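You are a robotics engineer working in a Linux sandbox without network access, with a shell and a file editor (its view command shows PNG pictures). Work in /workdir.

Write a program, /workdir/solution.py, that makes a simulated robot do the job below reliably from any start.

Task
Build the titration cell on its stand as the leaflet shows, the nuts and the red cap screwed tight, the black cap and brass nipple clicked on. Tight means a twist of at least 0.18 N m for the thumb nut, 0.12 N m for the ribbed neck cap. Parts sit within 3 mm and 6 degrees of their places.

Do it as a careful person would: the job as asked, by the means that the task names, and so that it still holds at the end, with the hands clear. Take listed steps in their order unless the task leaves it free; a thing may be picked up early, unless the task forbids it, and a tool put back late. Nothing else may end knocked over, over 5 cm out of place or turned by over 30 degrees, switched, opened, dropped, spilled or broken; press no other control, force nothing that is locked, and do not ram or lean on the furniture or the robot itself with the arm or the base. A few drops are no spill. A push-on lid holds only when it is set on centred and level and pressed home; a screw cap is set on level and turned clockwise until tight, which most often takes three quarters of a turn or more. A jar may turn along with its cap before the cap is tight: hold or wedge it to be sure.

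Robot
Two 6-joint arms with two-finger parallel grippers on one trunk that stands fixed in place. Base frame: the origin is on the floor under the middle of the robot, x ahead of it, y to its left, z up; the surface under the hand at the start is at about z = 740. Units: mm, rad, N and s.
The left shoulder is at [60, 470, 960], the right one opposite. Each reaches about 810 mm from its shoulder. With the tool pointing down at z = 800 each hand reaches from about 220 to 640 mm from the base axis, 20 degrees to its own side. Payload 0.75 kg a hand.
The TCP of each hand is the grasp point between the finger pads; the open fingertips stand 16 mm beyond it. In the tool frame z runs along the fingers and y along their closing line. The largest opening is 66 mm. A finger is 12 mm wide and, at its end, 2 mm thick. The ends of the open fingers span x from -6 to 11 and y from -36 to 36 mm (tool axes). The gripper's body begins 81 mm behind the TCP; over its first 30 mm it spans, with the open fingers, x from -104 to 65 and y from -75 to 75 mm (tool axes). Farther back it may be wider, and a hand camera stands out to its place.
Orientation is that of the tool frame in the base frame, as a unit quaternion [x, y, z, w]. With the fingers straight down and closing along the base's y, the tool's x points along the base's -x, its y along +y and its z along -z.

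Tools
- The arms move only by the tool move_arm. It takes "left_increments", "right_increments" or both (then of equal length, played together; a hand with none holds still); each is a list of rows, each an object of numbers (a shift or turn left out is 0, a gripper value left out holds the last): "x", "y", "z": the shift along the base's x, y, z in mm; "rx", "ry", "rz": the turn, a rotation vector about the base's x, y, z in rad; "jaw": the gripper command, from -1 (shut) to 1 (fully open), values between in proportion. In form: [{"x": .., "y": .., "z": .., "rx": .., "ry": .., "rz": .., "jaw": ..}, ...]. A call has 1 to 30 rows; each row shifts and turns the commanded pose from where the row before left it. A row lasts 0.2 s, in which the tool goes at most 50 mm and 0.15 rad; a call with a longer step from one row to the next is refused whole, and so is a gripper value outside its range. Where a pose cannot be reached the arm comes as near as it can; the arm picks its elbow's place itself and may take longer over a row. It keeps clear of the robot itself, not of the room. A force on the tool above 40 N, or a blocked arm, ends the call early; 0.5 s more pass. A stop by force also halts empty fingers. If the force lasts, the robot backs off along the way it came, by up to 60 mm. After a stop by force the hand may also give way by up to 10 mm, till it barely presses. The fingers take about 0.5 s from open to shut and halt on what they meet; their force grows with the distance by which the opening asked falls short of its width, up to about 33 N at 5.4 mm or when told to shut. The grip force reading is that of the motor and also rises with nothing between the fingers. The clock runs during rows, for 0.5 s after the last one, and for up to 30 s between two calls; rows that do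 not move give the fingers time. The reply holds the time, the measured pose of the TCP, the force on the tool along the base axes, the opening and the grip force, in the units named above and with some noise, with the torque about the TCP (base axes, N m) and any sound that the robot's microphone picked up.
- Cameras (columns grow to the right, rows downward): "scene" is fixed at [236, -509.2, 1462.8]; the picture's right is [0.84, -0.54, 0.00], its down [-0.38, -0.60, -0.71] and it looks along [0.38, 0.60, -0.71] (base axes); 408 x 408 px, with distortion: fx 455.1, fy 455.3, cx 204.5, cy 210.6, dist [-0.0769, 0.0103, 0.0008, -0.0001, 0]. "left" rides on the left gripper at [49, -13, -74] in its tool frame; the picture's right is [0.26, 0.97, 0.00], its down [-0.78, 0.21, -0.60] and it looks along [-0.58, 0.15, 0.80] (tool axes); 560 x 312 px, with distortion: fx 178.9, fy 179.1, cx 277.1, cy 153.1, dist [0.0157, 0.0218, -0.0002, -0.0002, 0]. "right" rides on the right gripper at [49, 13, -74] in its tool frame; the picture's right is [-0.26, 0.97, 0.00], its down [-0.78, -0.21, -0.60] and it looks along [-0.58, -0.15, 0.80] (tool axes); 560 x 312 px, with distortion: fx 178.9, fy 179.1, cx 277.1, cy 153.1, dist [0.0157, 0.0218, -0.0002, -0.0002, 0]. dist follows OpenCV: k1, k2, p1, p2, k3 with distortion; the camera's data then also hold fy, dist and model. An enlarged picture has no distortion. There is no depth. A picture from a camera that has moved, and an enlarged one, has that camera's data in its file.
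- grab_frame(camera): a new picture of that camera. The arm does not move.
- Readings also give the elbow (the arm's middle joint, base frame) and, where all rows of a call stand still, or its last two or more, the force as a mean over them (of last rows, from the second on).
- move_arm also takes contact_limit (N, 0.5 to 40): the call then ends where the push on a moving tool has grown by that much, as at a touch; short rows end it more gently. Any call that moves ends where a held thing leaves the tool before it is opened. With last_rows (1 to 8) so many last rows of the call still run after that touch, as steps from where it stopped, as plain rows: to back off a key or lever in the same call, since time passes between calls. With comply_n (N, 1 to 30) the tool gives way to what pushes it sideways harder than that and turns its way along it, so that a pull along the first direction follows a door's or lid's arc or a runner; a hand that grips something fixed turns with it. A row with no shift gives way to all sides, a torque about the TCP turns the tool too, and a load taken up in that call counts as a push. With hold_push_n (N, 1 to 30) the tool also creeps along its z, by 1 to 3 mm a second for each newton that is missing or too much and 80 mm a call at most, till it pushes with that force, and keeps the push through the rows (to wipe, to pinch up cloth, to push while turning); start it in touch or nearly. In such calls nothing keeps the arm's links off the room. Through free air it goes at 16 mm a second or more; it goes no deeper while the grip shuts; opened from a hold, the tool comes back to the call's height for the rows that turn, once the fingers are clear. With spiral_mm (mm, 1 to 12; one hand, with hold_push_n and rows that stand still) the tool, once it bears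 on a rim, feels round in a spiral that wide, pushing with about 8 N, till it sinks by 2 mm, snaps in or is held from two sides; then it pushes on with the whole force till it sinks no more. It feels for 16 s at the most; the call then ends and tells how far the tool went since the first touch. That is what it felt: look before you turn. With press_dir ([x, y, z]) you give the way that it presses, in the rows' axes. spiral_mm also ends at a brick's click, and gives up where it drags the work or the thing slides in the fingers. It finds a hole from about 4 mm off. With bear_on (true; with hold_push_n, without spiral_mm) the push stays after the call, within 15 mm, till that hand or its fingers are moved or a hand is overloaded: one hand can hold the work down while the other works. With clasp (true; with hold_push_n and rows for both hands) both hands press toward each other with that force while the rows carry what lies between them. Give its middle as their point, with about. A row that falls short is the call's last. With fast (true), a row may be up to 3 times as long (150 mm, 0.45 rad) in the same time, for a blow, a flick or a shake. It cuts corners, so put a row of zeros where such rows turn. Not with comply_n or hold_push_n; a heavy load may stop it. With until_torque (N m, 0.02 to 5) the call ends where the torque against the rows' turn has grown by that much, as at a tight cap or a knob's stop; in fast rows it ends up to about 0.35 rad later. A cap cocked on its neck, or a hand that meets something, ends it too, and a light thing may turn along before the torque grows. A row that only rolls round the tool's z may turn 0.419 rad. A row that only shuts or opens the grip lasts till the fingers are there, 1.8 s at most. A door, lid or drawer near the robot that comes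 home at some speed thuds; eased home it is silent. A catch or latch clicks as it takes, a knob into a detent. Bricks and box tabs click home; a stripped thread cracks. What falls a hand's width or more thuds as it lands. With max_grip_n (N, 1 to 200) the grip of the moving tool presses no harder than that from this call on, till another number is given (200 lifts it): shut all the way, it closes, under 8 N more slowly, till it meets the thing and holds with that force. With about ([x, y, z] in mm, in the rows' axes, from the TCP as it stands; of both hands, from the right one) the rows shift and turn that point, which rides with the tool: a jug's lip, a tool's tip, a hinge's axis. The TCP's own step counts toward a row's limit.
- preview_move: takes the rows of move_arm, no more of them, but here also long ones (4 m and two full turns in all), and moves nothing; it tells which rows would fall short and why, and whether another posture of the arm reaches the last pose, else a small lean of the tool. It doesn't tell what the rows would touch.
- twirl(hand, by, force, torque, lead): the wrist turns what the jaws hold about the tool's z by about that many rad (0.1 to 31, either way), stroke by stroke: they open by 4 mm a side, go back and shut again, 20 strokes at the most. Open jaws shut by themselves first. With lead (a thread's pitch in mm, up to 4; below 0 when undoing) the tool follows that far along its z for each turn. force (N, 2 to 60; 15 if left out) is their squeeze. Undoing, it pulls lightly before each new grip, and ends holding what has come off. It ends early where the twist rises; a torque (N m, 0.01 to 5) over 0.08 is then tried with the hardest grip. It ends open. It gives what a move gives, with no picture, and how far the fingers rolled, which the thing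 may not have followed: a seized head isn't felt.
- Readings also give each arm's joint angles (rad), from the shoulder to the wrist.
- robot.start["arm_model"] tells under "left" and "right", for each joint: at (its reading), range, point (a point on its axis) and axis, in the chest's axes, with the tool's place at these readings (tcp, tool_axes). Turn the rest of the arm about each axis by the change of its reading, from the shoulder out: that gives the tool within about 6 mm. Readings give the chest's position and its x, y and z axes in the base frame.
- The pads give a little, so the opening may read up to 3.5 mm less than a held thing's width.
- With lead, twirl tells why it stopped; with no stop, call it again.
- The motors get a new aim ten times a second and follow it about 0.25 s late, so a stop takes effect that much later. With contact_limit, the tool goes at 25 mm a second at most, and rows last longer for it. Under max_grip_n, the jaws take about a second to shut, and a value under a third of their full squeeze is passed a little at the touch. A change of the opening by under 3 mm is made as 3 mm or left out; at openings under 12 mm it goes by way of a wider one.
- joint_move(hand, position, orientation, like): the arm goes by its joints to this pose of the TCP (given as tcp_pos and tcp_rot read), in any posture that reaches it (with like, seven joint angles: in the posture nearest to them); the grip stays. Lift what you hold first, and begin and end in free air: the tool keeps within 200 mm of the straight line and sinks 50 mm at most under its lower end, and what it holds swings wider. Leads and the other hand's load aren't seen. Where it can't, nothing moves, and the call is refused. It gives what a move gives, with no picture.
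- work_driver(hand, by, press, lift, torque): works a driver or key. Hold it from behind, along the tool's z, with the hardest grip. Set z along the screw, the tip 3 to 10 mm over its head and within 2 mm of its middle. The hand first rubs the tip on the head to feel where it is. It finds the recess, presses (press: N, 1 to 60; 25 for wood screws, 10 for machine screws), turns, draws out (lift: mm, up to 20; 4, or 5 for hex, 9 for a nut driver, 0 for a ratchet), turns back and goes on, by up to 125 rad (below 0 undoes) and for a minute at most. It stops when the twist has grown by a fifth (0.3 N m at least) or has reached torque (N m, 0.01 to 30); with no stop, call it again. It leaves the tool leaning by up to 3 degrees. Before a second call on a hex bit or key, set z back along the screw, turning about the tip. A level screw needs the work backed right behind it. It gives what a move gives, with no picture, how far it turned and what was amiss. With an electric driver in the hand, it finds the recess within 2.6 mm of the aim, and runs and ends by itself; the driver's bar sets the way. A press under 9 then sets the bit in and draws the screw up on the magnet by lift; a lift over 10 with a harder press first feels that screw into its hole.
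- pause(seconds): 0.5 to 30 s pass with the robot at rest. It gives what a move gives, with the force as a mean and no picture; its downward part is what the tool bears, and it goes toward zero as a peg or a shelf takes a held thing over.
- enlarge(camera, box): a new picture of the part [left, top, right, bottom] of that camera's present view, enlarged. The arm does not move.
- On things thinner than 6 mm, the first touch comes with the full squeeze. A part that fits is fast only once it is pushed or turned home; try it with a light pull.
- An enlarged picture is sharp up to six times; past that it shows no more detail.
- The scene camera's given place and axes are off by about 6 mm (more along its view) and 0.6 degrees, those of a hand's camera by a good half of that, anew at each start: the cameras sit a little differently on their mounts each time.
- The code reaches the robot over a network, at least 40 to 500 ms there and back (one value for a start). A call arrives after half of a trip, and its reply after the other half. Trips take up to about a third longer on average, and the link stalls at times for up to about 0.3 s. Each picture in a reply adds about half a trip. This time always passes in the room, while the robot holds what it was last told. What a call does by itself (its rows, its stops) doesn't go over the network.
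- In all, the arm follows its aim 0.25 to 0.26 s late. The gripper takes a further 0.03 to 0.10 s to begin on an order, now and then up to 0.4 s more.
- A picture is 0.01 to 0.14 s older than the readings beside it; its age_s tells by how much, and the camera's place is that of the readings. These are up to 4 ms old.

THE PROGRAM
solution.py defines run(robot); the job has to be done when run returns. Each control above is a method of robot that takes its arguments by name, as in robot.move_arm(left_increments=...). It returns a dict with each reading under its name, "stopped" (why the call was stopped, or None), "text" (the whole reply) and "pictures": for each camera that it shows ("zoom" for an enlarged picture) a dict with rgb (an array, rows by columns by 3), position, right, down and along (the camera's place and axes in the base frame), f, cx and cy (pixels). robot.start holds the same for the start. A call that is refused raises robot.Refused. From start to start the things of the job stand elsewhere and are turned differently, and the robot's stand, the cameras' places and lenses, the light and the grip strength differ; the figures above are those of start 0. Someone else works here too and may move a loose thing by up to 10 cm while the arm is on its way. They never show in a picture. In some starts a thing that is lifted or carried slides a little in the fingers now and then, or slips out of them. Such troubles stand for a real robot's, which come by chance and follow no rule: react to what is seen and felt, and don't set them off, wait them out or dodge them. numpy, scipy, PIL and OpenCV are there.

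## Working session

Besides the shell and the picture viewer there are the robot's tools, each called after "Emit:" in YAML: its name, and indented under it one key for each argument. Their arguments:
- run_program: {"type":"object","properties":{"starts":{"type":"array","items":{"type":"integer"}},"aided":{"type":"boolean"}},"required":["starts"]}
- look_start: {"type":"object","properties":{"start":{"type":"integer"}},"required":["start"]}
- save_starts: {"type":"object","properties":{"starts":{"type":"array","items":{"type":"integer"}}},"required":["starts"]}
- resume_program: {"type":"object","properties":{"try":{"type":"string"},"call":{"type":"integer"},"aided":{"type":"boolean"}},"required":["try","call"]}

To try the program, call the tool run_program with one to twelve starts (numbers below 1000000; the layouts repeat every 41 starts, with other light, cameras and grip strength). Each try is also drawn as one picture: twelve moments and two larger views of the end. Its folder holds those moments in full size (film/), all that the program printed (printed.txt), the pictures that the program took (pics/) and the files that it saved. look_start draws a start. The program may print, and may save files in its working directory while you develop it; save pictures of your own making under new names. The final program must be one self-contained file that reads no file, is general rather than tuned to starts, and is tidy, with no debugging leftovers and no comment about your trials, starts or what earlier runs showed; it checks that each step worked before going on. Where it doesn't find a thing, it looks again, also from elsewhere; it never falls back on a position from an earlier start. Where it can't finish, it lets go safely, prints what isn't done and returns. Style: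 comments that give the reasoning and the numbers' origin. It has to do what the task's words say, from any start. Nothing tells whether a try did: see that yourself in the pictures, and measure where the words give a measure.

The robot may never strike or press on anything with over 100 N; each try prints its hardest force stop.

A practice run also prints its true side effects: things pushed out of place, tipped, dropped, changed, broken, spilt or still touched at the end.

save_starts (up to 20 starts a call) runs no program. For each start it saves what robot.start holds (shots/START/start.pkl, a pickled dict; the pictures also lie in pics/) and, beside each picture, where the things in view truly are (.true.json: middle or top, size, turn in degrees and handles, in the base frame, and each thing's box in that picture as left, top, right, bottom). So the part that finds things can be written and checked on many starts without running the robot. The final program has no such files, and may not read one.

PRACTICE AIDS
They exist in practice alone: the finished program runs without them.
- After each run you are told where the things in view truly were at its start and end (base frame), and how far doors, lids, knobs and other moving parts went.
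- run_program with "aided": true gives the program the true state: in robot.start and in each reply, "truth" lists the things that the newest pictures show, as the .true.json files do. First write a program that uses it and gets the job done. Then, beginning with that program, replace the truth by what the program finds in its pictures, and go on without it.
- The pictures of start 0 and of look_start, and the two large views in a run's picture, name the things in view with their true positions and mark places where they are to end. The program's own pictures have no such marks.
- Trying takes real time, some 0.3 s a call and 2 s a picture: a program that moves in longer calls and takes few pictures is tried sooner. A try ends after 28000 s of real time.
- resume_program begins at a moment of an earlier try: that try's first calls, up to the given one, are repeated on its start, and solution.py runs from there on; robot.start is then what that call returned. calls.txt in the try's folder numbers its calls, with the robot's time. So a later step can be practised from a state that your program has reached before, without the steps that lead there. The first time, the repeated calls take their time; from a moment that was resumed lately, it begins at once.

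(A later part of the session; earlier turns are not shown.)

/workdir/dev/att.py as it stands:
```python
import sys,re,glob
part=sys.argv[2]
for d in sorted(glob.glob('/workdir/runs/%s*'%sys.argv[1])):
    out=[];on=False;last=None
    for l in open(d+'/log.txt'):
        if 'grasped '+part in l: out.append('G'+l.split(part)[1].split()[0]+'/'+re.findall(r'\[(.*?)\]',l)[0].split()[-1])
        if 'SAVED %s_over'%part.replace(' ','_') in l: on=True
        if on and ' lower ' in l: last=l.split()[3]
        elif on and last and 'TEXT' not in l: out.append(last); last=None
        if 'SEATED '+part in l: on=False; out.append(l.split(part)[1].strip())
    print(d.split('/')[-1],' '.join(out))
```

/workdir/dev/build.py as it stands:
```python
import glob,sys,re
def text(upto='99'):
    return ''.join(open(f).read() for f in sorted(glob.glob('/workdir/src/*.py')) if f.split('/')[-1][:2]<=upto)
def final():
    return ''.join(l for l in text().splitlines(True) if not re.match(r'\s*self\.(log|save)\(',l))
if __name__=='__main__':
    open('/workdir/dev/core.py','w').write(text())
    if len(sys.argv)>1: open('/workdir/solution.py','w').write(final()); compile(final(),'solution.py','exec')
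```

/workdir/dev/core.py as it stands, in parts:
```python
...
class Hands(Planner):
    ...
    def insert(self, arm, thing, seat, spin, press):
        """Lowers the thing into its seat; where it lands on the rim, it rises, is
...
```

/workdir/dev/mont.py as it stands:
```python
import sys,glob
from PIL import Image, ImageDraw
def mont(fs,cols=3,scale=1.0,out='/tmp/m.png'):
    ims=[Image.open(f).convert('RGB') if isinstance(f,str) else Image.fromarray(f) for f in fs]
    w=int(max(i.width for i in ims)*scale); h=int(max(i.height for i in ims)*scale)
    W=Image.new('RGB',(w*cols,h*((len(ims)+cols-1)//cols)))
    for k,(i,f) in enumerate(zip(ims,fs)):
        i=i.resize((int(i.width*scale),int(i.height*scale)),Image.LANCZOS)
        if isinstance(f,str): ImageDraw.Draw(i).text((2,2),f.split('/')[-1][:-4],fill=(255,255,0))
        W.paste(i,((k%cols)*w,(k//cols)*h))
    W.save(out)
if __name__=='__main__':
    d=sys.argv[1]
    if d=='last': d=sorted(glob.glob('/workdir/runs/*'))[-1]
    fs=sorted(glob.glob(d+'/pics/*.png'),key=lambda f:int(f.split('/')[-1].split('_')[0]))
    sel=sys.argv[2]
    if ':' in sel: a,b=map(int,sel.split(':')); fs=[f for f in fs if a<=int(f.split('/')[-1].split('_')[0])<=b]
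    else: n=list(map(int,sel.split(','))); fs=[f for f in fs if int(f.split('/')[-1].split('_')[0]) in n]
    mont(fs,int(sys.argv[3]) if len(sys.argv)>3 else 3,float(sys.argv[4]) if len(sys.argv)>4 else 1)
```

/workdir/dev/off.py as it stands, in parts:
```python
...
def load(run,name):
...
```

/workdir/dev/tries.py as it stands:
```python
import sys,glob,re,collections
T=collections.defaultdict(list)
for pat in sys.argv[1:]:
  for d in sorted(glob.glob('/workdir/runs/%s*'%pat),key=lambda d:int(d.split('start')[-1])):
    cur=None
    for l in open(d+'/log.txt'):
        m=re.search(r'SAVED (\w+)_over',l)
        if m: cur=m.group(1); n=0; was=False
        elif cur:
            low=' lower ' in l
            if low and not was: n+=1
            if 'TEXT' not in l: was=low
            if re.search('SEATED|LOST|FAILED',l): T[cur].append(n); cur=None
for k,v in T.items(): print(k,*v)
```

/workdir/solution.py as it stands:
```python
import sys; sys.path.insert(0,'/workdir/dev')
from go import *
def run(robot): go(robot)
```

Emit:
run_program:
  starts: [85,86,87,88,91,92,96,98,99,100,101,135]

```text
start 85: the program ran to its end; ended at 2156 s after 1198 calls; force stops 0; side effects: none; picture: runs/064_start85/film.png
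truly, at the start (base frame, mm): cell stand middle [468.0, 82.0, 813.0], turned -81.0 degrees; cell cup middle [644.0, 215.0, 777.0], turned -90.0 degrees; cell gasket middle [484.0, 230.0, 745.0], turned -86.0 degrees; cell head middle [483.0, 368.0, 754.0], turned -92.0 degrees; spacer middle [444.0, -84.0, 784.0], turned -55.0 degrees; spacer middle [476.0, -129.0, 784.0], turned -55.0 degrees; small stir bar middle [508.0, -174.0, 756.0], turned -55.0 degrees; joint sleeve middle [400.0, -116.0, 754.0], turned -55.0 degrees; joint sleeve middle [431.0, -161.0, 754.0], turned -55.0 degrees; joint sleeve middle [463.0, -206.0, 754.0], turned -55.0 degrees; septum plug middle [495.0, -251.0, 751.0], turned -55.0 degrees; generator electrode middle [652.0, -124.0, 806.0], turned -98.0 degrees; indicator electrode middle [639.0, -223.0, 810.0], turned -98.0 degrees; gas inlet middle [659.0, -74.0, 807.0], turned -98.0 degrees; bead tube middle [645.0, -173.0, 848.0], turned -98.0 degrees; vent stopper middle [540.0, -219.0, 754.0], turned -55.0 degrees
truly, at the end (base frame, mm): cell stand middle [385.0, 94.0, 813.0], turned -100.0 degrees; cell cup middle [385.0, 94.0, 817.0], turned -122.0 degrees; cell gasket middle [385.0, 93.0, 854.0], turned -116.0 degrees; cell head middle [385.0, 94.0, 873.0], turned -100.0 degrees; spacer middle [395.0, 148.0, 820.0], turned -12.0 degrees; spacer middle [375.0, 40.0, 820.0], turned -23.0 degrees; joint sleeve middle [398.0, 75.0, 872.0], turned -145.0 degrees; joint sleeve middle [405.0, 107.0, 872.0], turned -3.0 degrees; joint sleeve middle [371.0, 113.0, 872.0], turned 31.0 degrees; generator electrode middle [405.0, 108.0, 859.0], turned -56.0 degrees; indicator electrode middle [398.0, 75.0, 862.0], turned 1.0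 degrees; gas inlet middle [371.0, 113.0, 859.0], turned -68.0 degrees; bead tube middle [405.0, 108.0, 928.0], turned -54.0 degrees; vent stopper middle [405.0, 108.0, 959.0], turned 16.0 degrees; thumb nut middle [395.0, 148.0, 881.0], turned -142.0 degrees; thumb nut middle [375.0, 40.0, 881.0], turned 171.0 degrees
ALL DONE []

start 86: the program ran to its end; ended at 1816 s after 1063 calls; force stops 0; side effects: none; picture: runs/064_start86/film.png
truly, at the start (base frame, mm): cell stand middle [462.0, 99.0, 813.0], turned -81.0 degrees; cell cup middle [654.0, 102.0, 777.0], turned -84.0 degrees; cell gasket middle [465.0, 248.0, 745.0], turned -93.0 degrees; cell head middle [472.0, 398.0, 754.0], turned -74.0 degrees; spacer middle [366.0, -95.0, 784.0], turned -54.0 degrees; spacer middle [398.0, -140.0, 784.0], turned -54.0 degrees; small stir bar middle [430.0, -185.0, 756.0], turned -54.0 degrees; joint sleeve middle [321.0, -127.0, 754.0], turned -54.0 degrees; joint sleeve middle [353.0, -172.0, 754.0], turned -54.0 degrees; joint sleeve middle [385.0, -217.0, 754.0], turned -54.0 degrees; septum plug middle [418.0, -261.0, 751.0], turned -54.0 degrees; generator electrode middle [602.0, -193.0, 806.0], turned -92.0 degrees; indicator electrode middle [598.0, -293.0, 810.0], turned -92.0 degrees; gas inlet middle [603.0, -143.0, 807.0], turned -92.0 degrees; bead tube middle [600.0, -243.0, 848.0], turned -92.0 degrees; vent stopper middle [462.0, -229.0, 754.0], turned -54.0 degrees
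truly, at the end (base frame, mm): cell stand middle [397.0, 103.0, 813.0], turned -88.0 degrees; cell cup middle [398.0, 103.0, 817.0], turned -168.0 degrees; cell gasket middle [397.0, 103.0, 854.0], turned -111.0 degrees; cell head middle [397.0, 104.0, 873.0], turned -88.0 degrees; spacer middle [396.0, 158.0, 820.0], turned -34.0 degrees; spacer middle [399.0, 48.0, 820.0], turned 0.0 degrees; small stir bar middle [398.0, 104.0, 788.0], turned -1.0 degrees; joint sleeve middle [414.0, 121.0, 872.0], turned -73.0 degrees; joint sleeve middle [381.0, 120.0, 872.0], turned 47.0 degrees; septum plug middle [381.0, 87.0, 886.0], turned 28.0 degrees; gas inlet middle [381.0, 121.0, 859.0], turned -37.0 degrees; bead tube middle [414.0, 121.0, 928.0], turned -18.0 degrees; vent stopper middle [414.0, 121.0, 959.0], turned 27.0 degrees; thumb nut middle [395.0, 158.0, 881.0], turned -107.0 degrees; ribbed neck cap middle [381.0, 87.0, 887.0], turned 107.0 degrees; contact cap middle [414.0, 88.0, 915.0], turned -118.0 degrees
ALL DONE []

start 87: the program ran to its end; ended at 1872 s after 1100 calls; force stops 0; side effects: none; picture: runs/064_start87/film.png
truly, at the start (base frame, mm): cell stand middle [463.0, 68.0, 813.0], turned -90.0 degrees; cell cup middle [646.0, 153.0, 777.0], turned -100.0 degrees; cell gasket middle [435.0, 214.0, 745.0], turned -118.0 degrees; cell head middle [474.0, 420.0, 754.0], turned -111.0 degrees; spacer middle [509.0, -66.0, 784.0], turned -87.0 degrees; spacer middle [513.0, -121.0, 784.0], turned -87.0 degrees; small stir bar middle [516.0, -176.0, 756.0], turned -87.0 degrees; joint sleeve middle [455.0, -69.0, 754.0], turned -87.0 degrees; joint sleeve middle [458.0, -124.0, 754.0], turned -87.0 degrees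; joint sleeve middle [461.0, -179.0, 754.0], turned -87.0 degrees; septum plug middle [464.0, -234.0, 751.0], turned -87.0 degrees; generator electrode middle [635.0, -172.0, 806.0], turned -91.0 degrees; indicator electrode middle [632.0, -272.0, 810.0], turned -91.0 degrees; gas inlet middle [636.0, -122.0, 807.0], turned -91.0 degrees; bead tube middle [633.0, -222.0, 848.0], turned -91.0 degrees; vent stopper middle [519.0, -231.0, 754.0], turned -87.0 degrees
truly, at the end (base frame, mm): cell stand middle [383.0, 83.0, 813.0], turned -93.0 degrees; cell cup middle [384.0, 83.0, 817.0], turned -94.0 degrees; cell gasket middle [384.0, 83.0, 854.0], turned -147.0 degrees; cell head middle [383.0, 83.0, 873.0], turned -93.0 degrees; spacer middle [380.0, 28.0, 820.0], turned -68.0 degrees; joint sleeve middle [399.0, 66.0, 872.0], turned -176.0 degrees; joint sleeve middle [401.0, 99.0, 872.0], turned -44.0 degrees; joint sleeve middle [368.0, 101.0, 872.0], turned 13.0 degrees; septum plug middle [366.0, 67.0, 886.0], turned -17.0 degrees; generator electrode middle [402.0, 99.0, 859.0], turned -35.0 degrees; indicator electrode middle [400.0, 66.0, 862.0], turned -116.0 degrees; gas inlet middle [369.0, 100.0, 859.0], turned -61.0 degrees; bead tube middle [402.0, 99.0, 928.0], turned -44.0 degrees; vent stopper middle [402.0, 99.0, 959.0], turned -17.0 degrees; thumb nut middle [386.0, 138.0, 881.0], turned 134.0 degrees; thumb nut middle [380.0, 28.0, 881.0], turned -169.0 degrees
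ALL DONE []

start 88: the program ran to its end; ended at 1723 s after 1128 calls; force stops 0; side effects: none; picture: runs/064_start88/film.png
truly, at the start (base frame, mm): cell stand middle [475.0, 91.0, 813.0], turned -88.0 degrees; cell cup middle [630.0, 108.0, 777.0], turned -63.0 degrees; cell gasket middle [338.0, 206.0, 745.0], turned -52.0 degrees; cell head middle [387.0, 375.0, 754.0], turned -81.0 degrees; spacer middle [399.0, -101.0, 784.0], turned -60.0 degrees; spacer middle [426.0, -149.0, 784.0], turned -60.0 degrees; joint sleeve middle [351.0, -129.0, 754.0], turned -60.0 degrees; joint sleeve middle [379.0, -176.0, 754.0], turned -60.0 degrees; joint sleeve middle [406.0, -224.0, 754.0], turned -60.0 degrees; septum plug middle [433.0, -272.0, 751.0], turned -60.0 degrees; generator electrode middle [579.0, -182.0, 806.0], turned -94.0 degrees; indicator electrode middle [571.0, -282.0, 810.0], turned -94.0 degrees; gas inlet middle [582.0, -132.0, 807.0], turned -94.0 degrees; bead tube middle [575.0, -232.0, 848.0], turned -94.0 degrees; vent stopper middle [481.0, -245.0, 754.0], turned -60.0 degrees; thumb nut middle [560.0, 344.0, 748.0], turned -101.0 degrees
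truly, at the end (base frame, mm): cell stand middle [356.0, 28.0, 813.0], turned -85.0 degrees; cell cup middle [357.0, 28.0, 817.0], turned -65.0 degrees; cell gasket middle [358.0, 27.0, 854.0], turned -64.0 degrees; cell head middle [357.0, 28.0, 873.0], turned -84.0 degrees; spacer middle [352.0, 83.0, 820.0], turned -101.0 degrees; spacer middle [362.0, -27.0, 820.0], turned -47.0 degrees; small stir bar middle [358.0, 27.0, 788.0], turned -175.0 degrees; joint sleeve middle [374.0, 13.0, 872.0], turned -100.0 degrees; joint sleeve middle [372.0, 45.0, 872.0], turned -100.0 degrees; joint sleeve middle [339.0, 43.0, 872.0], turned -9.0 degrees; septum plug middle [342.0, 10.0, 886.0], turned -27.0 degrees; generator electrode middle [373.0, 45.0, 859.0], turned -41.0 degrees; indicator electrode middle [374.0, 13.0, 862.0], turned -59.0 degrees; gas inlet middle [339.0, 43.0, 859.0], turned -64.0 degrees; bead tube middle [373.0, 45.0, 928.0], turned -61.0 degrees; vent stopper middle [373.0, 45.0, 959.0], turned 26.0 degrees
ALL DONE []

start 91: the program ran to its end; ended at 1737 s after 1031 calls; force stops 0; side effects: none; picture: runs/064_start91/film.png
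truly, at the start (base frame, mm): cell stand middle [457.0, 66.0, 813.0], turned -102.0 degrees; cell cup middle [616.0, 172.0, 777.0], turned -65.0 degrees; cell gasket middle [344.0, 223.0, 745.0], turned -81.0 degrees; cell head middle [471.0, 370.0, 754.0], turned -116.0 degrees; spacer middle [540.0, -120.0, 784.0], turned -111.0 degrees; spacer middle [520.0, -171.0, 784.0], turned -111.0 degrees; small stir bar middle [500.0, -222.0, 756.0], turned -111.0 degrees; joint sleeve middle [489.0, -100.0, 754.0], turned -111.0 degrees; joint sleeve middle [469.0, -151.0, 754.0], turned -111.0 degrees; joint sleeve middle [449.0, -202.0, 754.0], turned -111.0 degrees; septum plug middle [429.0, -254.0, 751.0], turned -111.0 degrees; generator electrode middle [632.0, -154.0, 806.0], turned -86.0 degrees; indicator electrode middle [639.0, -254.0, 810.0], turned -86.0 degrees; gas inlet middle [628.0, -104.0, 807.0], turned -86.0 degrees; bead tube middle [635.0, -204.0, 848.0], turned -86.0 degrees; vent stopper middle [480.0, -274.0, 754.0], turned -111.0 degrees
truly, at the end (base frame, mm): cell stand middle [390.0, 34.0, 813.0], turned -93.0 degrees; cell cup middle [391.0, 34.0, 817.0], turned -93.0 degrees; cell gasket middle [391.0, 34.0, 854.0], turned -93.0 degrees; cell head middle [390.0, 34.0, 873.0], turned -94.0 degrees; spacer middle [387.0, -21.0, 820.0], turned -88.0 degrees; small stir bar middle [392.0, 34.0, 788.0], turned 175.0 degrees; joint sleeve middle [407.0, 50.0, 872.0], turned -139.0 degrees; joint sleeve middle [374.0, 52.0, 872.0], turned -104.0 degrees; septum plug middle [372.0, 19.0, 886.0], turned -85.0 degrees; generator electrode middle [407.0, 51.0, 859.0], turned -48.0 degrees; gas inlet middle [375.0, 52.0, 859.0], turned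 -61.0 degrees; bead tube middle [408.0, 51.0, 928.0], turned -55.0 degrees; vent stopper middle [408.0, 51.0, 959.0], turned -23.0 degrees; thumb nut middle [393.0, 89.0, 881.0], turned -158.0 degrees; thumb nut middle [387.0, -21.0, 881.0], turned 136.0 degrees; ribbed neck cap middle [373.0, 19.0, 887.0], turned -137.0 degrees
ALL DONE []

start 92: the program ran to its end; ended at 1837 s after 1190 calls; force stops 0; side effects: none; picture: runs/064_start92/film.png
truly, at the start (base frame, mm): cell stand middle [524.0, 87.0, 813.0], turned -68.0 degrees; cell cup middle [617.0, 260.0, 777.0], turned -106.0 degrees; cell gasket middle [361.0, 127.0, 745.0], turned -122.0 degrees; cell head middle [399.0, 396.0, 754.0], turned -126.0 degrees; spacer middle [428.0, -97.0, 784.0], turned -82.0 degrees; spacer middle [436.0, -151.0, 784.0], turned -82.0 degrees; small stir bar middle [444.0, -206.0, 756.0], turned -82.0 degrees; joint sleeve middle [374.0, -104.0, 754.0], turned -82.0 degrees; joint sleeve middle [381.0, -159.0, 754.0], turned -82.0 degrees; joint sleeve middle [389.0, -213.0, 754.0], turned -82.0 degrees; septum plug middle [397.0, -268.0, 751.0], turned -82.0 degrees; generator electrode middle [591.0, -138.0, 806.0], turned -81.0 degrees; indicator electrode middle [607.0, -237.0, 810.0], turned -81.0 degrees; gas inlet middle [583.0, -89.0, 807.0], turned -81.0 degrees; bead tube middle [599.0, -188.0, 848.0], turned -81.0 degrees; vent stopper middle [451.0, -260.0, 754.0], turned -82.0 degrees
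truly, at the end (base frame, mm): cell stand middle [404.0, 105.0, 813.0], turned -73.0 degrees; cell cup middle [404.0, 106.0, 817.0], turned 152.0 degrees; cell gasket middle [404.0, 105.0, 854.0], turned 59.0 degrees; cell head middle [403.0, 105.0, 873.0], turned -73.0 degrees; spacer middle [387.0, 157.0, 820.0], turned -27.0 degrees; spacer middle [420.0, 52.0, 820.0], turned -108.0 degrees; small stir bar middle [403.0, 107.0, 788.0], turned -163.0 degrees; joint sleeve middle [424.0, 94.0, 872.0], turned -150.0 degrees; joint sleeve middle [415.0, 126.0, 872.0], turned -117.0 degrees; joint sleeve middle [384.0, 115.0, 872.0], turned -58.0 degrees; septum plug middle [392.0, 84.0, 886.0], turned -131.0 degrees; generator electrode middle [415.0, 126.0, 859.0], turned -17.0 degrees; indicator electrode middle [424.0, 94.0, 862.0], turned -115.0 degrees; gas inlet middle [384.0, 115.0, 859.0], turned -59.0 degrees; bead tube middle [414.0, 127.0, 928.0], turned -86.0 degrees; vent stopper middle [415.0, 126.0, 959.0], turned -118.0 degrees
ALL DONE []

start 96: the program ran to its end; ended at 1793 s after 1034 calls; force stops 0; side effects: none; picture: runs/064_start96/film.png
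truly, at the start (base frame, mm): cell stand middle [472.0, 69.0, 813.0], turned -114.0 degrees; cell cup middle [653.0, 122.0, 777.0], turned -54.0 degrees; cell gasket middle [474.0, 234.0, 745.0], turned -83.0 degrees; cell head middle [422.0, 389.0, 754.0], turned -111.0 degrees; spacer middle [551.0, -109.0, 784.0], turned -90.0 degrees; spacer middle [552.0, -164.0, 784.0], turned -90.0 degrees; small stir bar middle [552.0, -219.0, 756.0], turned -90.0 degrees; joint sleeve middle [496.0, -109.0, 754.0], turned -90.0 degrees; joint sleeve middle [497.0, -164.0, 754.0], turned -90.0 degrees; joint sleeve middle [497.0, -219.0, 754.0], turned -90.0 degrees; septum plug middle [497.0, -274.0, 751.0], turned -90.0 degrees; generator electrode middle [651.0, -110.0, 806.0], turned -83.0 degrees; indicator electrode middle [664.0, -209.0, 810.0], turned -83.0 degrees; gas inlet middle [645.0, -60.0, 807.0], turned -83.0 degrees; bead tube middle [657.0, -159.0, 848.0], turned -83.0 degrees; vent stopper middle [552.0, -274.0, 754.0], turned -90.0 degrees
truly, at the end (base frame, mm): cell stand middle [410.0, 98.0, 813.0], turned -119.0 degrees; cell cup middle [410.0, 98.0, 817.0], turned -95.0 degrees; cell gasket middle [411.0, 97.0, 854.0], turned -116.0 degrees; cell head middle [410.0, 97.0, 873.0], turned -119.0 degrees; spacer middle [383.0, 50.0, 820.0], turned -53.0 degrees; joint sleeve middle [416.0, 76.0, 872.0], turned 46.0 degrees; joint sleeve middle [433.0, 104.0, 872.0], turned -4.0 degrees; joint sleeve middle [404.0, 121.0, 872.0], turned -14.0 degrees; septum plug middle [388.0, 91.0, 886.0], turned -5.0 degrees; generator electrode middle [433.0, 105.0, 859.0], turned -44.0 degrees; indicator electrode middle [416.0, 76.0, 862.0], turned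 -37.0 degrees; gas inlet middle [403.0, 121.0, 859.0], turned -71.0 degrees; bead tube middle [433.0, 105.0, 928.0], turned -40.0 degrees; vent stopper middle [433.0, 105.0, 959.0], turned 1.0 degrees; thumb nut middle [437.0, 146.0, 881.0], turned -170.0 degrees; thumb nut middle [383.0, 50.0, 881.0], turned 163.0 degrees
ALL DONE []

start 98: the program ran to its end; ended at 1820 s after 1122 calls; force stops 0; side effects: none; picture: runs/064_start98/film.png
truly, at the start (base frame, mm): cell stand middle [492.0, 90.0, 813.0], turned -107.0 degrees; cell cup middle [641.0, 249.0, 777.0], turned -97.0 degrees; cell gasket middle [445.0, 234.0, 745.0], turned -92.0 degrees; cell head middle [442.0, 372.0, 754.0], turned -120.0 degrees; spacer middle [543.0, -54.0, 784.0], turned -89.0 degrees; spacer middle [544.0, -109.0, 784.0], turned -89.0 degrees; small stir bar middle [545.0, -164.0, 756.0], turned -89.0 degrees; joint sleeve middle [488.0, -56.0, 754.0], turned -89.0 degrees; joint sleeve middle [489.0, -111.0, 754.0], turned -89.0 degrees; joint sleeve middle [490.0, -166.0, 754.0], turned -89.0 degrees; septum plug middle [492.0, -221.0, 751.0], turned -89.0 degrees; generator electrode middle [665.0, -141.0, 806.0], turned -99.0 degrees; indicator electrode middle [649.0, -240.0, 810.0], turned -99.0 degrees; gas inlet middle [672.0, -92.0, 807.0], turned -99.0 degrees; bead tube middle [657.0, -190.0, 848.0], turned -99.0 degrees; vent stopper middle [547.0, -219.0, 754.0], turned -89.0 degrees
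truly, at the end (base frame, mm): cell stand middle [373.0, 69.0, 813.0], turned -103.0 degrees; cell cup middle [374.0, 69.0, 817.0], turned -126.0 degrees; cell gasket middle [374.0, 69.0, 854.0], turned -110.0 degrees; cell head middle [373.0, 68.0, 873.0], turned -103.0 degrees; spacer middle [361.0, 15.0, 820.0], turned -68.0 degrees; joint sleeve middle [385.0, 49.0, 872.0], turned -143.0 degrees; joint sleeve middle [361.0, 88.0, 872.0], turned -88.0 degrees; septum plug middle [353.0, 56.0, 886.0], turned -98.0 degrees; generator electrode middle [394.0, 81.0, 859.0], turned -20.0 degrees; indicator electrode middle [385.0, 49.0, 862.0], turned -87.0 degrees; gas inlet middle [361.0, 88.0, 859.0], turned -40.0 degrees; bead tube middle [394.0, 81.0, 928.0], turned -66.0 degrees; vent stopper middle [394.0, 82.0, 959.0], turned -96.0 degrees; thumb nut middle [385.0, 122.0, 881.0], turned -141.0 degrees; thumb nut middle [361.0, 15.0, 881.0], turned -174.0 degrees; ribbed neck cap middle [353.0, 56.0, 887.0], turned -157.0 degrees
ALL DONE ['the stir bar is not seen within 3 mm and 6 degrees of its place in the cup']

start 99: the program ran to its end; ended at 1651 s after 1077 calls; force stops 0; side effects: none; picture: runs/064_start99/film.png
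truly, at the start (base frame, mm): cell stand middle [513.0, 78.0, 813.0], turned -92.0 degrees; cell cup middle [608.0, 243.0, 777.0], turned -78.0 degrees; cell gasket middle [332.0, 127.0, 745.0], turned -63.0 degrees; cell head middle [481.0, 365.0, 754.0], turned -83.0 degrees; spacer middle [503.0, -100.0, 784.0], turned -108.0 degrees; spacer middle [486.0, -153.0, 784.0], turned -108.0 degrees; small stir bar middle [469.0, -205.0, 756.0], turned -108.0 degrees; joint sleeve middle [451.0, -84.0, 754.0], turned -108.0 degrees; joint sleeve middle [434.0, -136.0, 754.0], turned -108.0 degrees; joint sleeve middle [417.0, -188.0, 754.0], turned -108.0 degrees; septum plug middle [400.0, -241.0, 751.0], turned -108.0 degrees; generator electrode middle [606.0, -142.0, 806.0], turned -78.0 degrees; indicator electrode middle [627.0, -240.0, 810.0], turned -78.0 degrees; gas inlet middle [595.0, -93.0, 807.0], turned -78.0 degrees; bead tube middle [616.0, -191.0, 848.0], turned -78.0 degrees; vent stopper middle [452.0, -257.0, 754.0], turned -108.0 degrees
truly, at the end (base frame, mm): cell stand middle [410.0, 107.0, 813.0], turned -99.0 degrees; cell cup middle [410.0, 107.0, 817.0], turned -24.0 degrees; cell gasket middle [410.0, 107.0, 854.0], turned -58.0 degrees; cell head middle [409.0, 107.0, 873.0], turned -99.0 degrees; spacer middle [401.0, 53.0, 820.0], turned -48.0 degrees; small stir bar middle [416.0, 103.0, 788.0], turned -10.0 degrees; joint sleeve middle [424.0, 88.0, 872.0], turned 156.0 degrees; joint sleeve middle [429.0, 122.0, 872.0], turned -54.0 degrees; joint sleeve middle [396.0, 127.0, 872.0], turned -4.0 degrees; septum plug middle [391.0, 94.0, 886.0], turned -27.0 degrees; generator electrode middle [429.0, 122.0, 859.0], turned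 -11.0 degrees; indicator electrode middle [424.0, 88.0, 862.0], turned -40.0 degrees; gas inlet middle [397.0, 126.0, 859.0], turned -27.0 degrees; bead tube middle [430.0, 122.0, 928.0], turned -2.0 degrees; vent stopper middle [430.0, 121.0, 959.0], turned -5.0 degrees; thumb nut middle [418.0, 161.0, 881.0], turned -132.0 degrees
ALL DONE ['the stir bar is not seen within 3 mm and 6 degrees of its place in the cup']

start 100: the program ran to its end; ended at 1987 s after 1065 calls; force stops 0; side effects: none; picture: runs/064_start100/film.png
truly, at the start (base frame, mm): cell stand middle [448.0, 64.0, 813.0], turned -84.0 degrees; cell cup middle [584.0, 106.0, 777.0], turned -70.0 degrees; cell gasket middle [361.0, 222.0, 745.0], turned -54.0 degrees; cell head middle [477.0, 392.0, 754.0], turned -113.0 degrees; spacer middle [496.0, -102.0, 784.0], turned -104.0 degrees; spacer middle [483.0, -156.0, 784.0], turned -104.0 degrees; small stir bar middle [470.0, -209.0, 756.0], turned -104.0 degrees; joint sleeve middle [443.0, -89.0, 754.0], turned -104.0 degrees; joint sleeve middle [430.0, -143.0, 754.0], turned -104.0 degrees; joint sleeve middle [417.0, -196.0, 754.0], turned -104.0 degrees; septum plug middle [404.0, -250.0, 751.0], turned -104.0 degrees; generator electrode middle [625.0, -98.0, 806.0], turned -102.0 degrees; indicator electrode middle [604.0, -196.0, 810.0], turned -102.0 degrees; gas inlet middle [635.0, -49.0, 807.0], turned -102.0 degrees; bead tube middle [615.0, -147.0, 848.0], turned -102.0 degrees; vent stopper middle [458.0, -263.0, 754.0], turned -104.0 degrees
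truly, at the end (base frame, mm): cell stand middle [368.0, 31.0, 813.0], turned -81.0 degrees; cell cup middle [368.0, 31.0, 817.0], turned -80.0 degrees; cell gasket middle [368.0, 31.0, 854.0], turned -73.0 degrees; cell head middle [368.0, 31.0, 873.0], turned -81.0 degrees; spacer middle [359.0, 86.0, 820.0], turned -105.0 degrees; spacer middle [376.0, -23.0, 820.0], turned -86.0 degrees; small stir bar middle [369.0, 31.0, 788.0], turned 7.0 degrees; joint sleeve middle [386.0, 18.0, 872.0], turned -157.0 degrees; joint sleeve middle [382.0, 49.0, 872.0], turned -126.0 degrees; joint sleeve middle [349.0, 45.0, 872.0], turned -44.0 degrees; septum plug middle [353.0, 12.0, 886.0], turned -42.0 degrees; generator electrode middle [382.0, 49.0, 859.0], turned -26.0 degrees; indicator electrode middle [386.0, 18.0, 862.0], turned -71.0 degrees; gas inlet middle [349.0, 45.0, 859.0], turned -51.0 degrees; bead tube middle [382.0, 49.0, 928.0], turned -72.0 degrees; vent stopper middle [382.0, 49.0, 959.0], turned -136.0 degrees
ALL DONE []

start 101: the program ran to its end; ended at 1902 s after 1100 calls; force stops 0; side effects: none; picture: runs/064_start101/film.png
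truly, at the start (base frame, mm): cell stand middle [487.0, 62.0, 813.0], turned -104.0 degrees; cell cup middle [616.0, 232.0, 777.0], turned -113.0 degrees; cell gasket middle [402.0, 228.0, 745.0], turned -64.0 degrees; cell head middle [381.0, 397.0, 754.0], turned -98.0 degrees; spacer middle [467.0, -105.0, 784.0], turned -96.0 degrees; spacer middle [462.0, -160.0, 784.0], turned -96.0 degrees; small stir bar middle [457.0, -214.0, 756.0], turned -96.0 degrees; joint sleeve middle [413.0, -99.0, 754.0], turned -96.0 degrees; joint sleeve middle [407.0, -154.0, 754.0], turned -96.0 degrees; joint sleeve middle [402.0, -209.0, 754.0], turned -96.0 degrees; septum plug middle [397.0, -264.0, 751.0], turned -96.0 degrees; generator electrode middle [598.0, -163.0, 806.0], turned -75.0 degrees; indicator electrode middle [623.0, -260.0, 810.0], turned -75.0 degrees; gas inlet middle [585.0, -115.0, 807.0], turned -75.0 degrees; bead tube middle [611.0, -211.0, 848.0], turned -75.0 degrees; vent stopper middle [451.0, -269.0, 754.0], turned -96.0 degrees
truly, at the end (base frame, mm): cell stand middle [386.0, 30.0, 813.0], turned -103.0 degrees; cell cup middle [387.0, 29.0, 817.0], turned -135.0 degrees; cell gasket middle [387.0, 29.0, 854.0], turned -80.0 degrees; cell head middle [386.0, 29.0, 873.0], turned -103.0 degrees; spacer middle [398.0, 83.0, 820.0], turned -118.0 degrees; spacer middle [375.0, -25.0, 820.0], turned -80.0 degrees; small stir bar middle [388.0, 30.0, 788.0], turned -13.0 degrees; joint sleeve middle [399.0, 9.0, 872.0], turned -173.0 degrees; joint sleeve middle [406.0, 42.0, 872.0], turned -117.0 degrees; joint sleeve middle [374.0, 49.0, 872.0], turned -117.0 degrees; septum plug middle [366.0, 17.0, 886.0], turned -109.0 degrees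; indicator electrode middle [399.0, 9.0, 862.0], turned -66.0 degrees; gas inlet middle [374.0, 49.0, 859.0], turned -64.0 degrees; bead tube middle [407.0, 42.0, 928.0], turned -44.0 degrees; vent stopper middle [407.0, 42.0, 959.0], turned -120.0 degrees; thumb nut middle [374.0, -24.0, 881.0], turned -127.0 degrees
ALL DONE []

start 135: the program ran to its end; ended at 1733 s after 1152 calls; force stops 0; side effects: none; picture: runs/064_start135/film.png
truly, at the start (base frame, mm): cell stand middle [527.0, 90.0, 813.0], turned -96.0 degrees; cell cup middle [665.0, 119.0, 777.0], turned -78.0 degrees; cell gasket middle [374.0, 184.0, 745.0], turned -88.0 degrees; cell head middle [404.0, 375.0, 754.0], turned -64.0 degrees; spacer middle [479.0, -100.0, 784.0], turned -67.0 degrees; spacer middle [500.0, -151.0, 784.0], turned -67.0 degrees; small stir bar middle [522.0, -201.0, 756.0], turned -67.0 degrees; joint sleeve middle [428.0, -121.0, 754.0], turned -67.0 degrees; joint sleeve middle [450.0, -172.0, 754.0], turned -67.0 degrees; joint sleeve middle [471.0, -223.0, 754.0], turned -67.0 degrees; septum plug middle [492.0, -273.0, 751.0], turned -67.0 degrees; generator electrode middle [663.0, -113.0, 806.0], turned -90.0 degrees; indicator electrode middle [664.0, -213.0, 810.0], turned -90.0 degrees; gas inlet middle [663.0, -63.0, 807.0], turned -90.0 degrees; bead tube middle [664.0, -163.0, 848.0], turned -90.0 degrees; vent stopper middle [543.0, -252.0, 754.0], turned -67.0 degrees
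truly, at the end (base frame, mm): cell stand middle [375.0, 36.0, 813.0], turned -121.0 degrees; cell cup middle [375.0, 36.0, 817.0], turned -63.0 degrees; cell gasket middle [375.0, 36.0, 854.0], turned -113.0 degrees; cell head middle [375.0, 36.0, 873.0], turned -122.0 degrees; spacer middle [404.0, 83.0, 820.0], turned -23.0 degrees; spacer middle [346.0, -10.0, 820.0], turned -46.0 degrees; small stir bar middle [375.0, 36.0, 788.0], turned 147.0 degrees; joint sleeve middle [381.0, 13.0, 872.0], turned -14.0 degrees; joint sleeve middle [398.0, 41.0, 872.0], turned -84.0 degrees; joint sleeve middle [370.0, 58.0, 872.0], turned -76.0 degrees; septum plug middle [352.0, 30.0, 886.0], turned -54.0 degrees; generator electrode middle [398.0, 41.0, 859.0], turned -23.0 degrees; indicator electrode middle [381.0, 13.0, 862.0], turned -1.0 degrees; gas inlet middle [370.0, 58.0, 859.0], turned -92.0 degrees; bead tube middle [398.0, 42.0, 928.0], turned -58.0 degrees; vent stopper middle [398.0, 42.0, 959.0], turned -73.0 degrees
ALL DONE []
```

```bash
cd /workdir && python3 dev/sm.py 064 | sed -E 's/plan stir bar[^;]*; //g; s/(first|second)_nut@[0-9]+\([0-9]+\) T0\.[345][0-9]\/[0-9]+ \| //g' | cut -c1-600; python3 dev/tries.py 064 | awk '{m=0; for(i=2;i<=NF;i++) if($i>m) m=$i; if(m>2) print}'; grep -h -B8 "SEATED bar" runs/064_start9[89]/log.txt | cut -c1-130
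```

```text
064_start85 stir_bar@263(59) bar [-1.1 -0.1  7.5] 0.16 | septum@748(178) 714 LOST septum it does not go into its place | red_cap@824(76) T0.42/2 | gas_inlet@1036(38) plan gas inlet (-3,right,46)
064_start86 stir_bar@256(55) bar [-0.8  0.3  7.5] -0.46 | red_cap@654(84) T0.37/7
064_start87 stir_bar@269(61) bar [0.3 0.1 7.5] -0.84 | gasket@327(58) 298 AGAIN gasket | second_nut@615(147) T0.35/22; T0.40/7 | red_cap@710(63) T0.31/2
064_start88 stand@100(23) 100 AGAIN stand | stir_bar@266(54) bar [0.4 1.2 7.5] 0.78 | gasket@337(71) 269 LOST gasket it is not where it was; 306 AGAIN gasket | red_cap@684(64) T0.29/3 | third_sleeve@845(93)
064_start91 stir_bar@259(55) bar [0.4 1.  7.5] -1.40 | red_cap@624(69) T0.29/4 | second_sleeve@712(57)
064_start92 stir_bar@287(58) bar [-0.8  0.2  7.5] -0.66 | gasket@386(99) 301 TEXT stopped in row 6 (left hand): the held thing left the tool; t; 302 LOST gasket it slipped out of the left hand; plan gasket (3,left,151) (3,left,49) | septum@686(54) | red_cap@755(69) T0.34/7 | second_sleeve@866(79) | third_sleeve@917(51) plan third sleeve (-2,right,46)
064_start96 stir_bar@268(60) bar [ 1.  -0.5  7.5] 1.52 | red_cap@637(62) T0.32/2 | nipple@928(75) 857 LOST nipple it is not where it was
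064_start98 stir_bar@268(59) bar [-9.5  0.5  7.5] -17.61 | gasket@329(61) 298 AGAIN gasket | second_nut@588(117) 474 LOST second nut it is not where it was; T0.41/10 | red_cap@695(68) T0.41/5 | gas_inlet@955(64) plan gas inlet (-10,right,41) (8,right,57) (3,right,39)
064_start99 stir_bar@285(58) bar [3.6 6.3 7.5] 1.01 | red_cap@687(84) T0.35/7
064_start100 stir_bar@255(58) bar [-0.6  0.4  7.5] 0.74 | red_cap@637(72) T0.40/4 | black_cap@1000(78) 977 AGAIN black cap
064_start101 stir_bar@256(57) bar [-1.3  1.   7.5] -1.13 | septum@635(87) | red_cap@721(86) T0.35/6
064_start135 stand@113(39) 93 TEXT stopped in row 3 (left hand): the arm was blocked; the command; 94 LOST stand the left arm was stopped on its way | stir_bar@282(57) bar [0.2 0.5 7.5] -1.42 | gasket@342(60) 314 AGAIN gasket | head@387(45) 346 LOST head it is not where it was | red_cap@765(72) T0.25/7 | gas_inlet@1007(63) plan gas inlet (-9,right,46) (7,right,51) (3,right,39)
septum 14 2 2 1 2 1 3 1 2 1 1 6 2
second_sleeve 1 3 1 1 3 5 1 2 1 2 1 2
third_sleeve 1 1 1 8 1 3 1 1 1 2 2 1
257    sink 4.0 [ 0.2  0.2 -0.1] [ 0.7 -1.1  1.2]
258    sink 0.0 [-1.5  0.1 -1. ] [-1.4  1.2  1.2]
259    sink 14.0 [ 0.8 -2.   3.4] [ 1.8 -2.  -2.8]
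260    sink 7.0 [-0.5  0.7 -0.6] [ 0.8 -1.4  1.6]
261    sink 3.0 [ 0.5 -0.1 -0.4] [-4.2  5.  -0.1]
262    sink 0.0 [ 0.9 -0.6  1.3] [-0.2 -0.7  2.9]
262 bar at [ 1.   0.4 44.8] [-0.2 -0.7  2.9]
268.150 left stir bar 0.66 0.66 [ 73 626] d [2.1 8.  0.2] [ -0.    0.  -17.6] 1.08s
268 SEATED bar [-9.5  0.5  7.5] -17.61
--
274.147 left stir bar 0.44 [42] d [ 0.1 -0.2  0.1] [ 0.2 -0.  -0.3] 0.29s
275    sink 36.0 [0.8 0.3 0.3] [ 0.7 -1.4  1.2]
276    sink 20.0 [0.  0.1 1. ] [ 0.9 -1.6  2.1]
277    sink 10.0 [-1.3  1.3 -2.5] [-3.2  2.3  0.1]
278    sink 4.0 [-0.3 -0.  -2. ] [-0.3  0.9  1. ]
279    sink 0.0 [0.3 0.1 0.4] [ 4.6 -3.9 -0.8]
279 bar at [ 0.2  0.3 43.9] [ 4.6 -3.9 -0.8]
285.148 left stir bar 0.62 0.64 [ 73 630] d [ 5.8 -4.6  0.1] [-0.1 -0.   1. ] 1.83s
285 SEATED bar [3.6 6.3 7.5] 1.01
```

```bash
cd /workdir && python3 dev/att.py 064 gasket; python3 dev/att.py 064_start85 septum; cd dev; python3 -c "
import glob,cv2
from mont import mont
fs=[]
for s,n in ((87,298),(88,306),(98,298)):
    g=sorted(glob.glob('/workdir/runs/064_start%d/fits/*.jpg'%s)); 
    fs+=[f for f in g if n-1<=int(f.split('/')[-1][:4])<=n][:2]
mont([cv2.imread(f)[...,::-1] for f in fs],2,.8)"; python3 -c "
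import pickle,glob
f=glob.glob('/workdir/shots/*/start.pkl')[0]; print(pickle.load(open(f,'rb'))['arm_model']['left']['range'])"
```

```text
064_start100 G6.60/-0.7 3.2 [-0.  -0.6  0.2] 0.12
064_start101 G6.80/0.2 3.6 [0.1 0.2 0.5] 0.08
064_start135 G6.80/0.3 2.6 [ 1.3 -0.6  2. ] 3.85 [ 1.3 -0.6  2. ] 3.85 G6.80/0.1 4.3 [0.  0.5 0.5] 0.09
064_start85 G5.50/0.1 2.5 [ 0.1 -1.   0.5] 0.03
064_start86 G6.50/1.1 3.0 [ 0.  -0.9  0.6] 0.07
064_start87 G5.90/-0.8 4.3 [-0.4  0.3  2.1] 3.30 [-0.4  0.3  2.1] 3.30 G7.00/-0.4 4.1 [0.3 0.4 0.5] 0.20
064_start88 G6.80/-0.1 2.9 [0.6 0.8 1.7] 3.89 [0.6 0.8 1.7] 3.89 G6.50/-0.2 -0.1 [0.8 0.6 0.3] 0.09
064_start91 G6.70/-0.9 4.9 [ 0.3 -0.8  0.4] 0.11
064_start92 G6.50/-1.7 G6.10/-0.6 G7.00/-21.5 G5.60/-19.8 1.3 [-0.  -0.9  0.5] 0.11
064_start96 G5.50/0.5 2.4 [0.9 0.7 0.5] 0.07
064_start98 G6.20/-0.2 3.8 [-1.3  0.6  2. ] 4.19 [-1.3  0.6  2. ] 4.19 G6.50/0.2 4.1 [ 0.8 -0.   0.3] 0.11
064_start99 G5.90/1.2 G6.20/-0.7 4.2 [-0.5 -0.2  0.6] 0.12
064_start85 G13.30/-1.2 8.2 10.2 10.1 9.5 9.8 10.1 9.7 10.2 10.3 9.7 9.8 9.6 9.7 9.8 7.3 2.3 [ 0.1 -0.4  0.3] 1.06
[[-3.05433, 3.05433], [-1.81514, 1.22173], [0.0, 0.0], [0.03491, 3.10669], [-3.05433, 3.05433], [-1.8326, 2.19911], [-3.05433, 3.05433]]
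```

View /tmp/m.png

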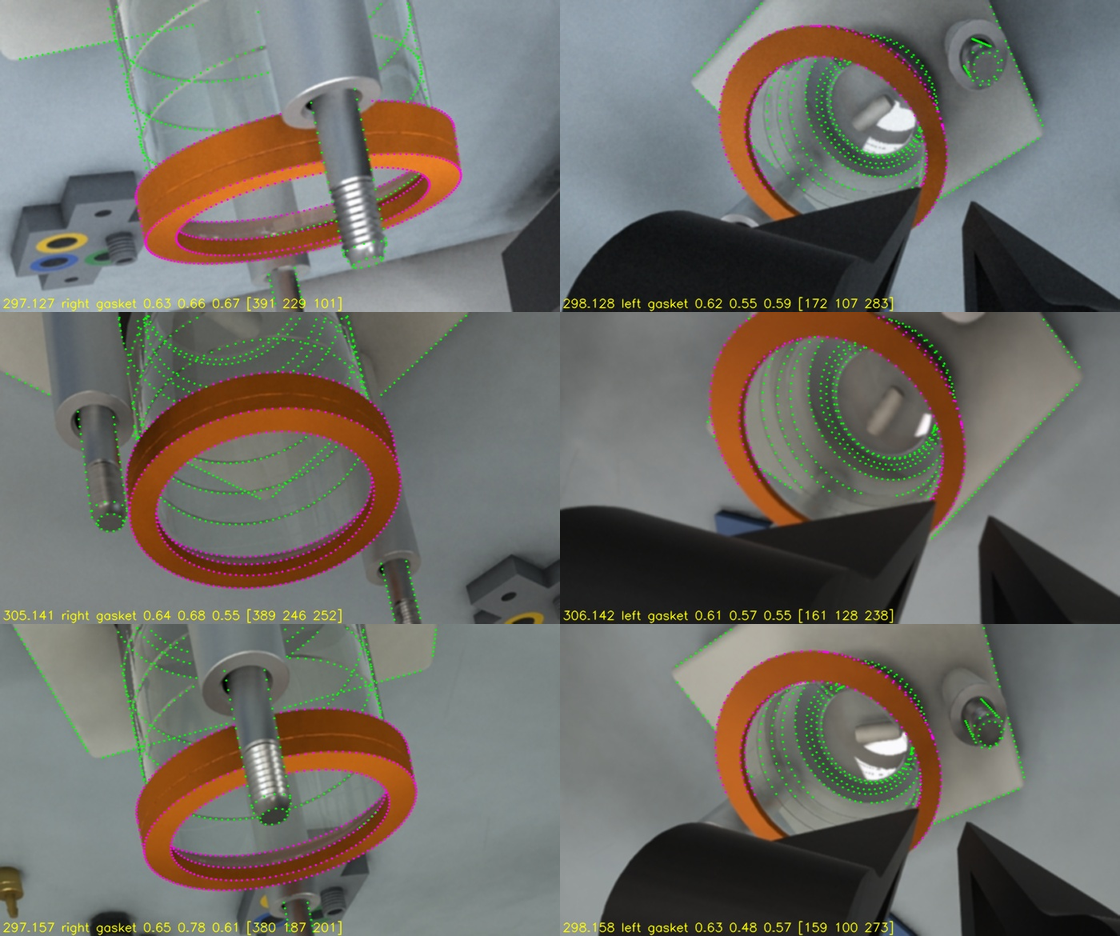

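```bash
cd /workdir && ls runs/051_start42 | head; f=$(ls runs/051_start42/*.py 2>/dev/null | head -1); [ -n "$f" ] && { grep -A1 "^GASKET" $f; grep '"gasket", Seat' $f; python3 dev/build.py; python3 -c "
import sys; sys.path.insert(0,'dev'); import build; open('/tmp/now.py','w').write(build.final())"; diff <(sed -n '/def places/,/^class Kind/p;/    def lower/,/    def shift/p' $f) <(sed -n '/def places/,/^class Kind/p;/    def lower/,/    def shift/p' /tmp/now.py); }; for r in 052_start41 052_start45 064_start87 064_start100; do echo $r; awk '/SAVED gasket_over/{p=1} p&&/lower/{print} /SEATED gasket/{if(p)exit}' runs/$r/log.txt | cut -c1-80; done
```

```text
calls.txt
film
film.png
pics
printed.txt
solution.py
GASKET = Kind([Lathe([(35.2, -6), (37.4, -6), (37.4, 3.9), (30.2, 3.9), (30.2, 0), (35.2, 0)])],
              Grip((0.8, 3.9), 7.2, wall=33.8), ORANGE, (0, 0, 0, 45))
        yield self.place, "gasket", Seat(cup, (0, 0, 75), 6.2)
6a7,8
>         if self.wall and abs(cos) < 0.6:
>             return []      # the rest of the wall is in the inner finger's way
26c28
<             miss = self.steer(arm, goal(height), learn=0)
---
>             self.steer(arm, goal(height), learn=0)
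48a51,52
>         if run_out := overhang(thing.kind.grip, seat.R):
>             self.steer(arm, backed(arm.pose(), run_out))
052_start41
288    lower 7.7 7.5 [ 0.8  0.6 -0. ] [-1.1  0.1  0.9]
289    lower 5.5 5.0 [ 0.3 -0.4 -0.5] [ 0.1 -0.4  1.4]
290    lower 3.0 3.1 [ 0.4 -0.1  0.2] [ 2.3 -3.3 -1.6]
291    lower 1.0 1.6 [0.5 0.1 0.6] [-1.1  2.   3.1]
292    lower -1.0 1.4 [0.9 0.  2.5] [-0.7  1.3  7.2]
052_start45
277    lower 7.7 8.5 [-0.8  0.1  0.8] [ 1.  -0.8  1.2]
278    lower 5.7 6.8 [-0.7  0.1  1. ] [ 0.9 -0.7  1.7]
279    lower 3.7 4.1 [-0.3  0.2  0.5] [1.1 0.4 0.6]
280    lower 1.7 1.8 [ 0.6 -0.4  0.2] [ 1.1 -0.4  2.1]
281    lower -0.3 1.2 [ 0.3 -0.4  1.5] [ 2.4 -1.1  5.1]
282    lower -2.3 1.1 [ 0.6 -0.4  3.4] [-0.2  0.8  9.1]
064_start87
291    lower 9.3 9.8 [0.7 1.  0.7] [ 5.4 -4.6 -1.3]
292    lower 7.3 8.0 [-0.6 -0.   0.6] [-0.1 -1.6  2.6]
293    lower 5.3 5.3 [0.3 0.6 0.2] [0.5 0.1 1.2]
294    lower 3.3 4.3 [0.1 0.4 1. ] [-0.1  0.2  5.1]
064_start100
277    lower 9.3 8.9 [-0.5  0.  -0.5] [-0.7  0.9  1.3]
278    lower 6.9 6.7 [-0.2 -0.2 -0.2] [ 1.5 -2.   1.8]
279    lower 4.7 5.3 [ 0.2 -0.   0.5] [ 0.5 -0.7  2. ]
280    lower 2.7 3.5 [-0.   0.3  0.7] [0.3 0.  2.1]
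281    lower 0.7 3.2 [ 0.2 -0.   2.4] [0.4 1.1 6.5]
```

```bash
cd /workdir && awk '$1+0>=69 && $1+0<=114' runs/064_start135/log.txt | grep -v -E "sink|blob|find|^[0-9]+\.[0-9]+ " | cut -c1-200; sed -n 88,97p runs/064_start135/calls.txt | cut -c1-160; for d in runs/06[34]_*; do grep -h -E "dragged" $d/log.txt | cut -d' ' -f3- | tr '\n' ' '; done
```

```text
74 SAVED survey call 74
74 workplace 3.74 [531.5  93.2 740. ] [370.  10. 740.] []
85 grasped stand 8.10 7.30 [ 0.9  0.9 -0. ] [-5.4  6.4  1.2]
85    drag 9 [-162.2  -83.8    0. ] [-5.4  6.4  1.2]
87    drag 12 [-23.6 -15.4  -0. ] [17.2  8.5  2.1]
88    drag 15 [-13.5  -8.9  -0. ] [ 7.8 22.5  9.1]
89    drag 18 [-12.1  -7.   -0. ] [12.1 19.  10.4]
90    drag 21 [-12.2  -6.9  -0. ] [12.5 21.9  8.1]
91    drag 24 [-12.8  -7.   -0. ] [13.6 14.2 11.8]
92    drag 27 [-11.9  -6.6  -0. ] [10.4 22.7  6.6]
93 TEXT stops so far: 1
93 TEXT stopped in row 3 (left hand): the arm was blocked; the commanded pose is now the measured one
94 TEXT stops so far: 1
94 LOST stand the left arm was stopped on its way
95 TEXT stops so far: 1
96 TEXT stops so far: 1
98 TEXT stops so far: 1
100 TEXT stops so far: 1
102 TEXT stops so far: 1
104 TEXT stops so far: 1
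106 TEXT stops so far: 1
108 TEXT stops so far: 1
110 TEXT stops so far: 1
112 TEXT stops so far: 1
113 workplace 0.33 [382.1  39.1 740. ] [380.  30. 740.] []
113 SAVED stand call 113
113 plan first spacer (10, 'left', 41)
114 TEXT stops so far: 1
88 176.6 s move_arm
89 177.8 s move_arm
90 179.0 s move_arm
91 180.3 s move_arm
92 181.5 s move_arm
93 183.2 s move_arm
94 184.0 s joint_move
95 185.1 s move_arm
96 188.6 s move_arm
97 188.6 s enlarge
[-3.7  1.  -0. ] -100.95 [ 1.1  3.2 -0. ] -96.54 [-2.8 -2.4 -0. ] -86.29 [ 0.7  2.8 -0. ] -83.07 [-4.9 -2.3 -0. ] -88.30 [1.3 2.3 0. ] -101.19 [0.8 1.7 0. ] -99.79 [5.6 1.7 0. ] -103.45 [ 3.   5.8 -0. ] -108.60 [-0.9 -0.6 -0. ] -96.35 [-2.   0.2 -0. ] -80.49 [-2.6 -1.3 -0. ] -102.15 [ 2.6  0.5 -0. ] -89.32 [ 2.6  5.4 -0. ] -88.28 [3.9 3.1 0. ] -92.91 [-13.   -2.2   0. ] -83.83 [ 2.3  4.  -0. ] -92.96 [ 0.3 -3.1 -0. ] -72.96 [-0.4  2.6  0. ] -118.23 [-5.3 -2.  -0. ] -103.32 [4.5 2.6 0. ] -99.24 
```

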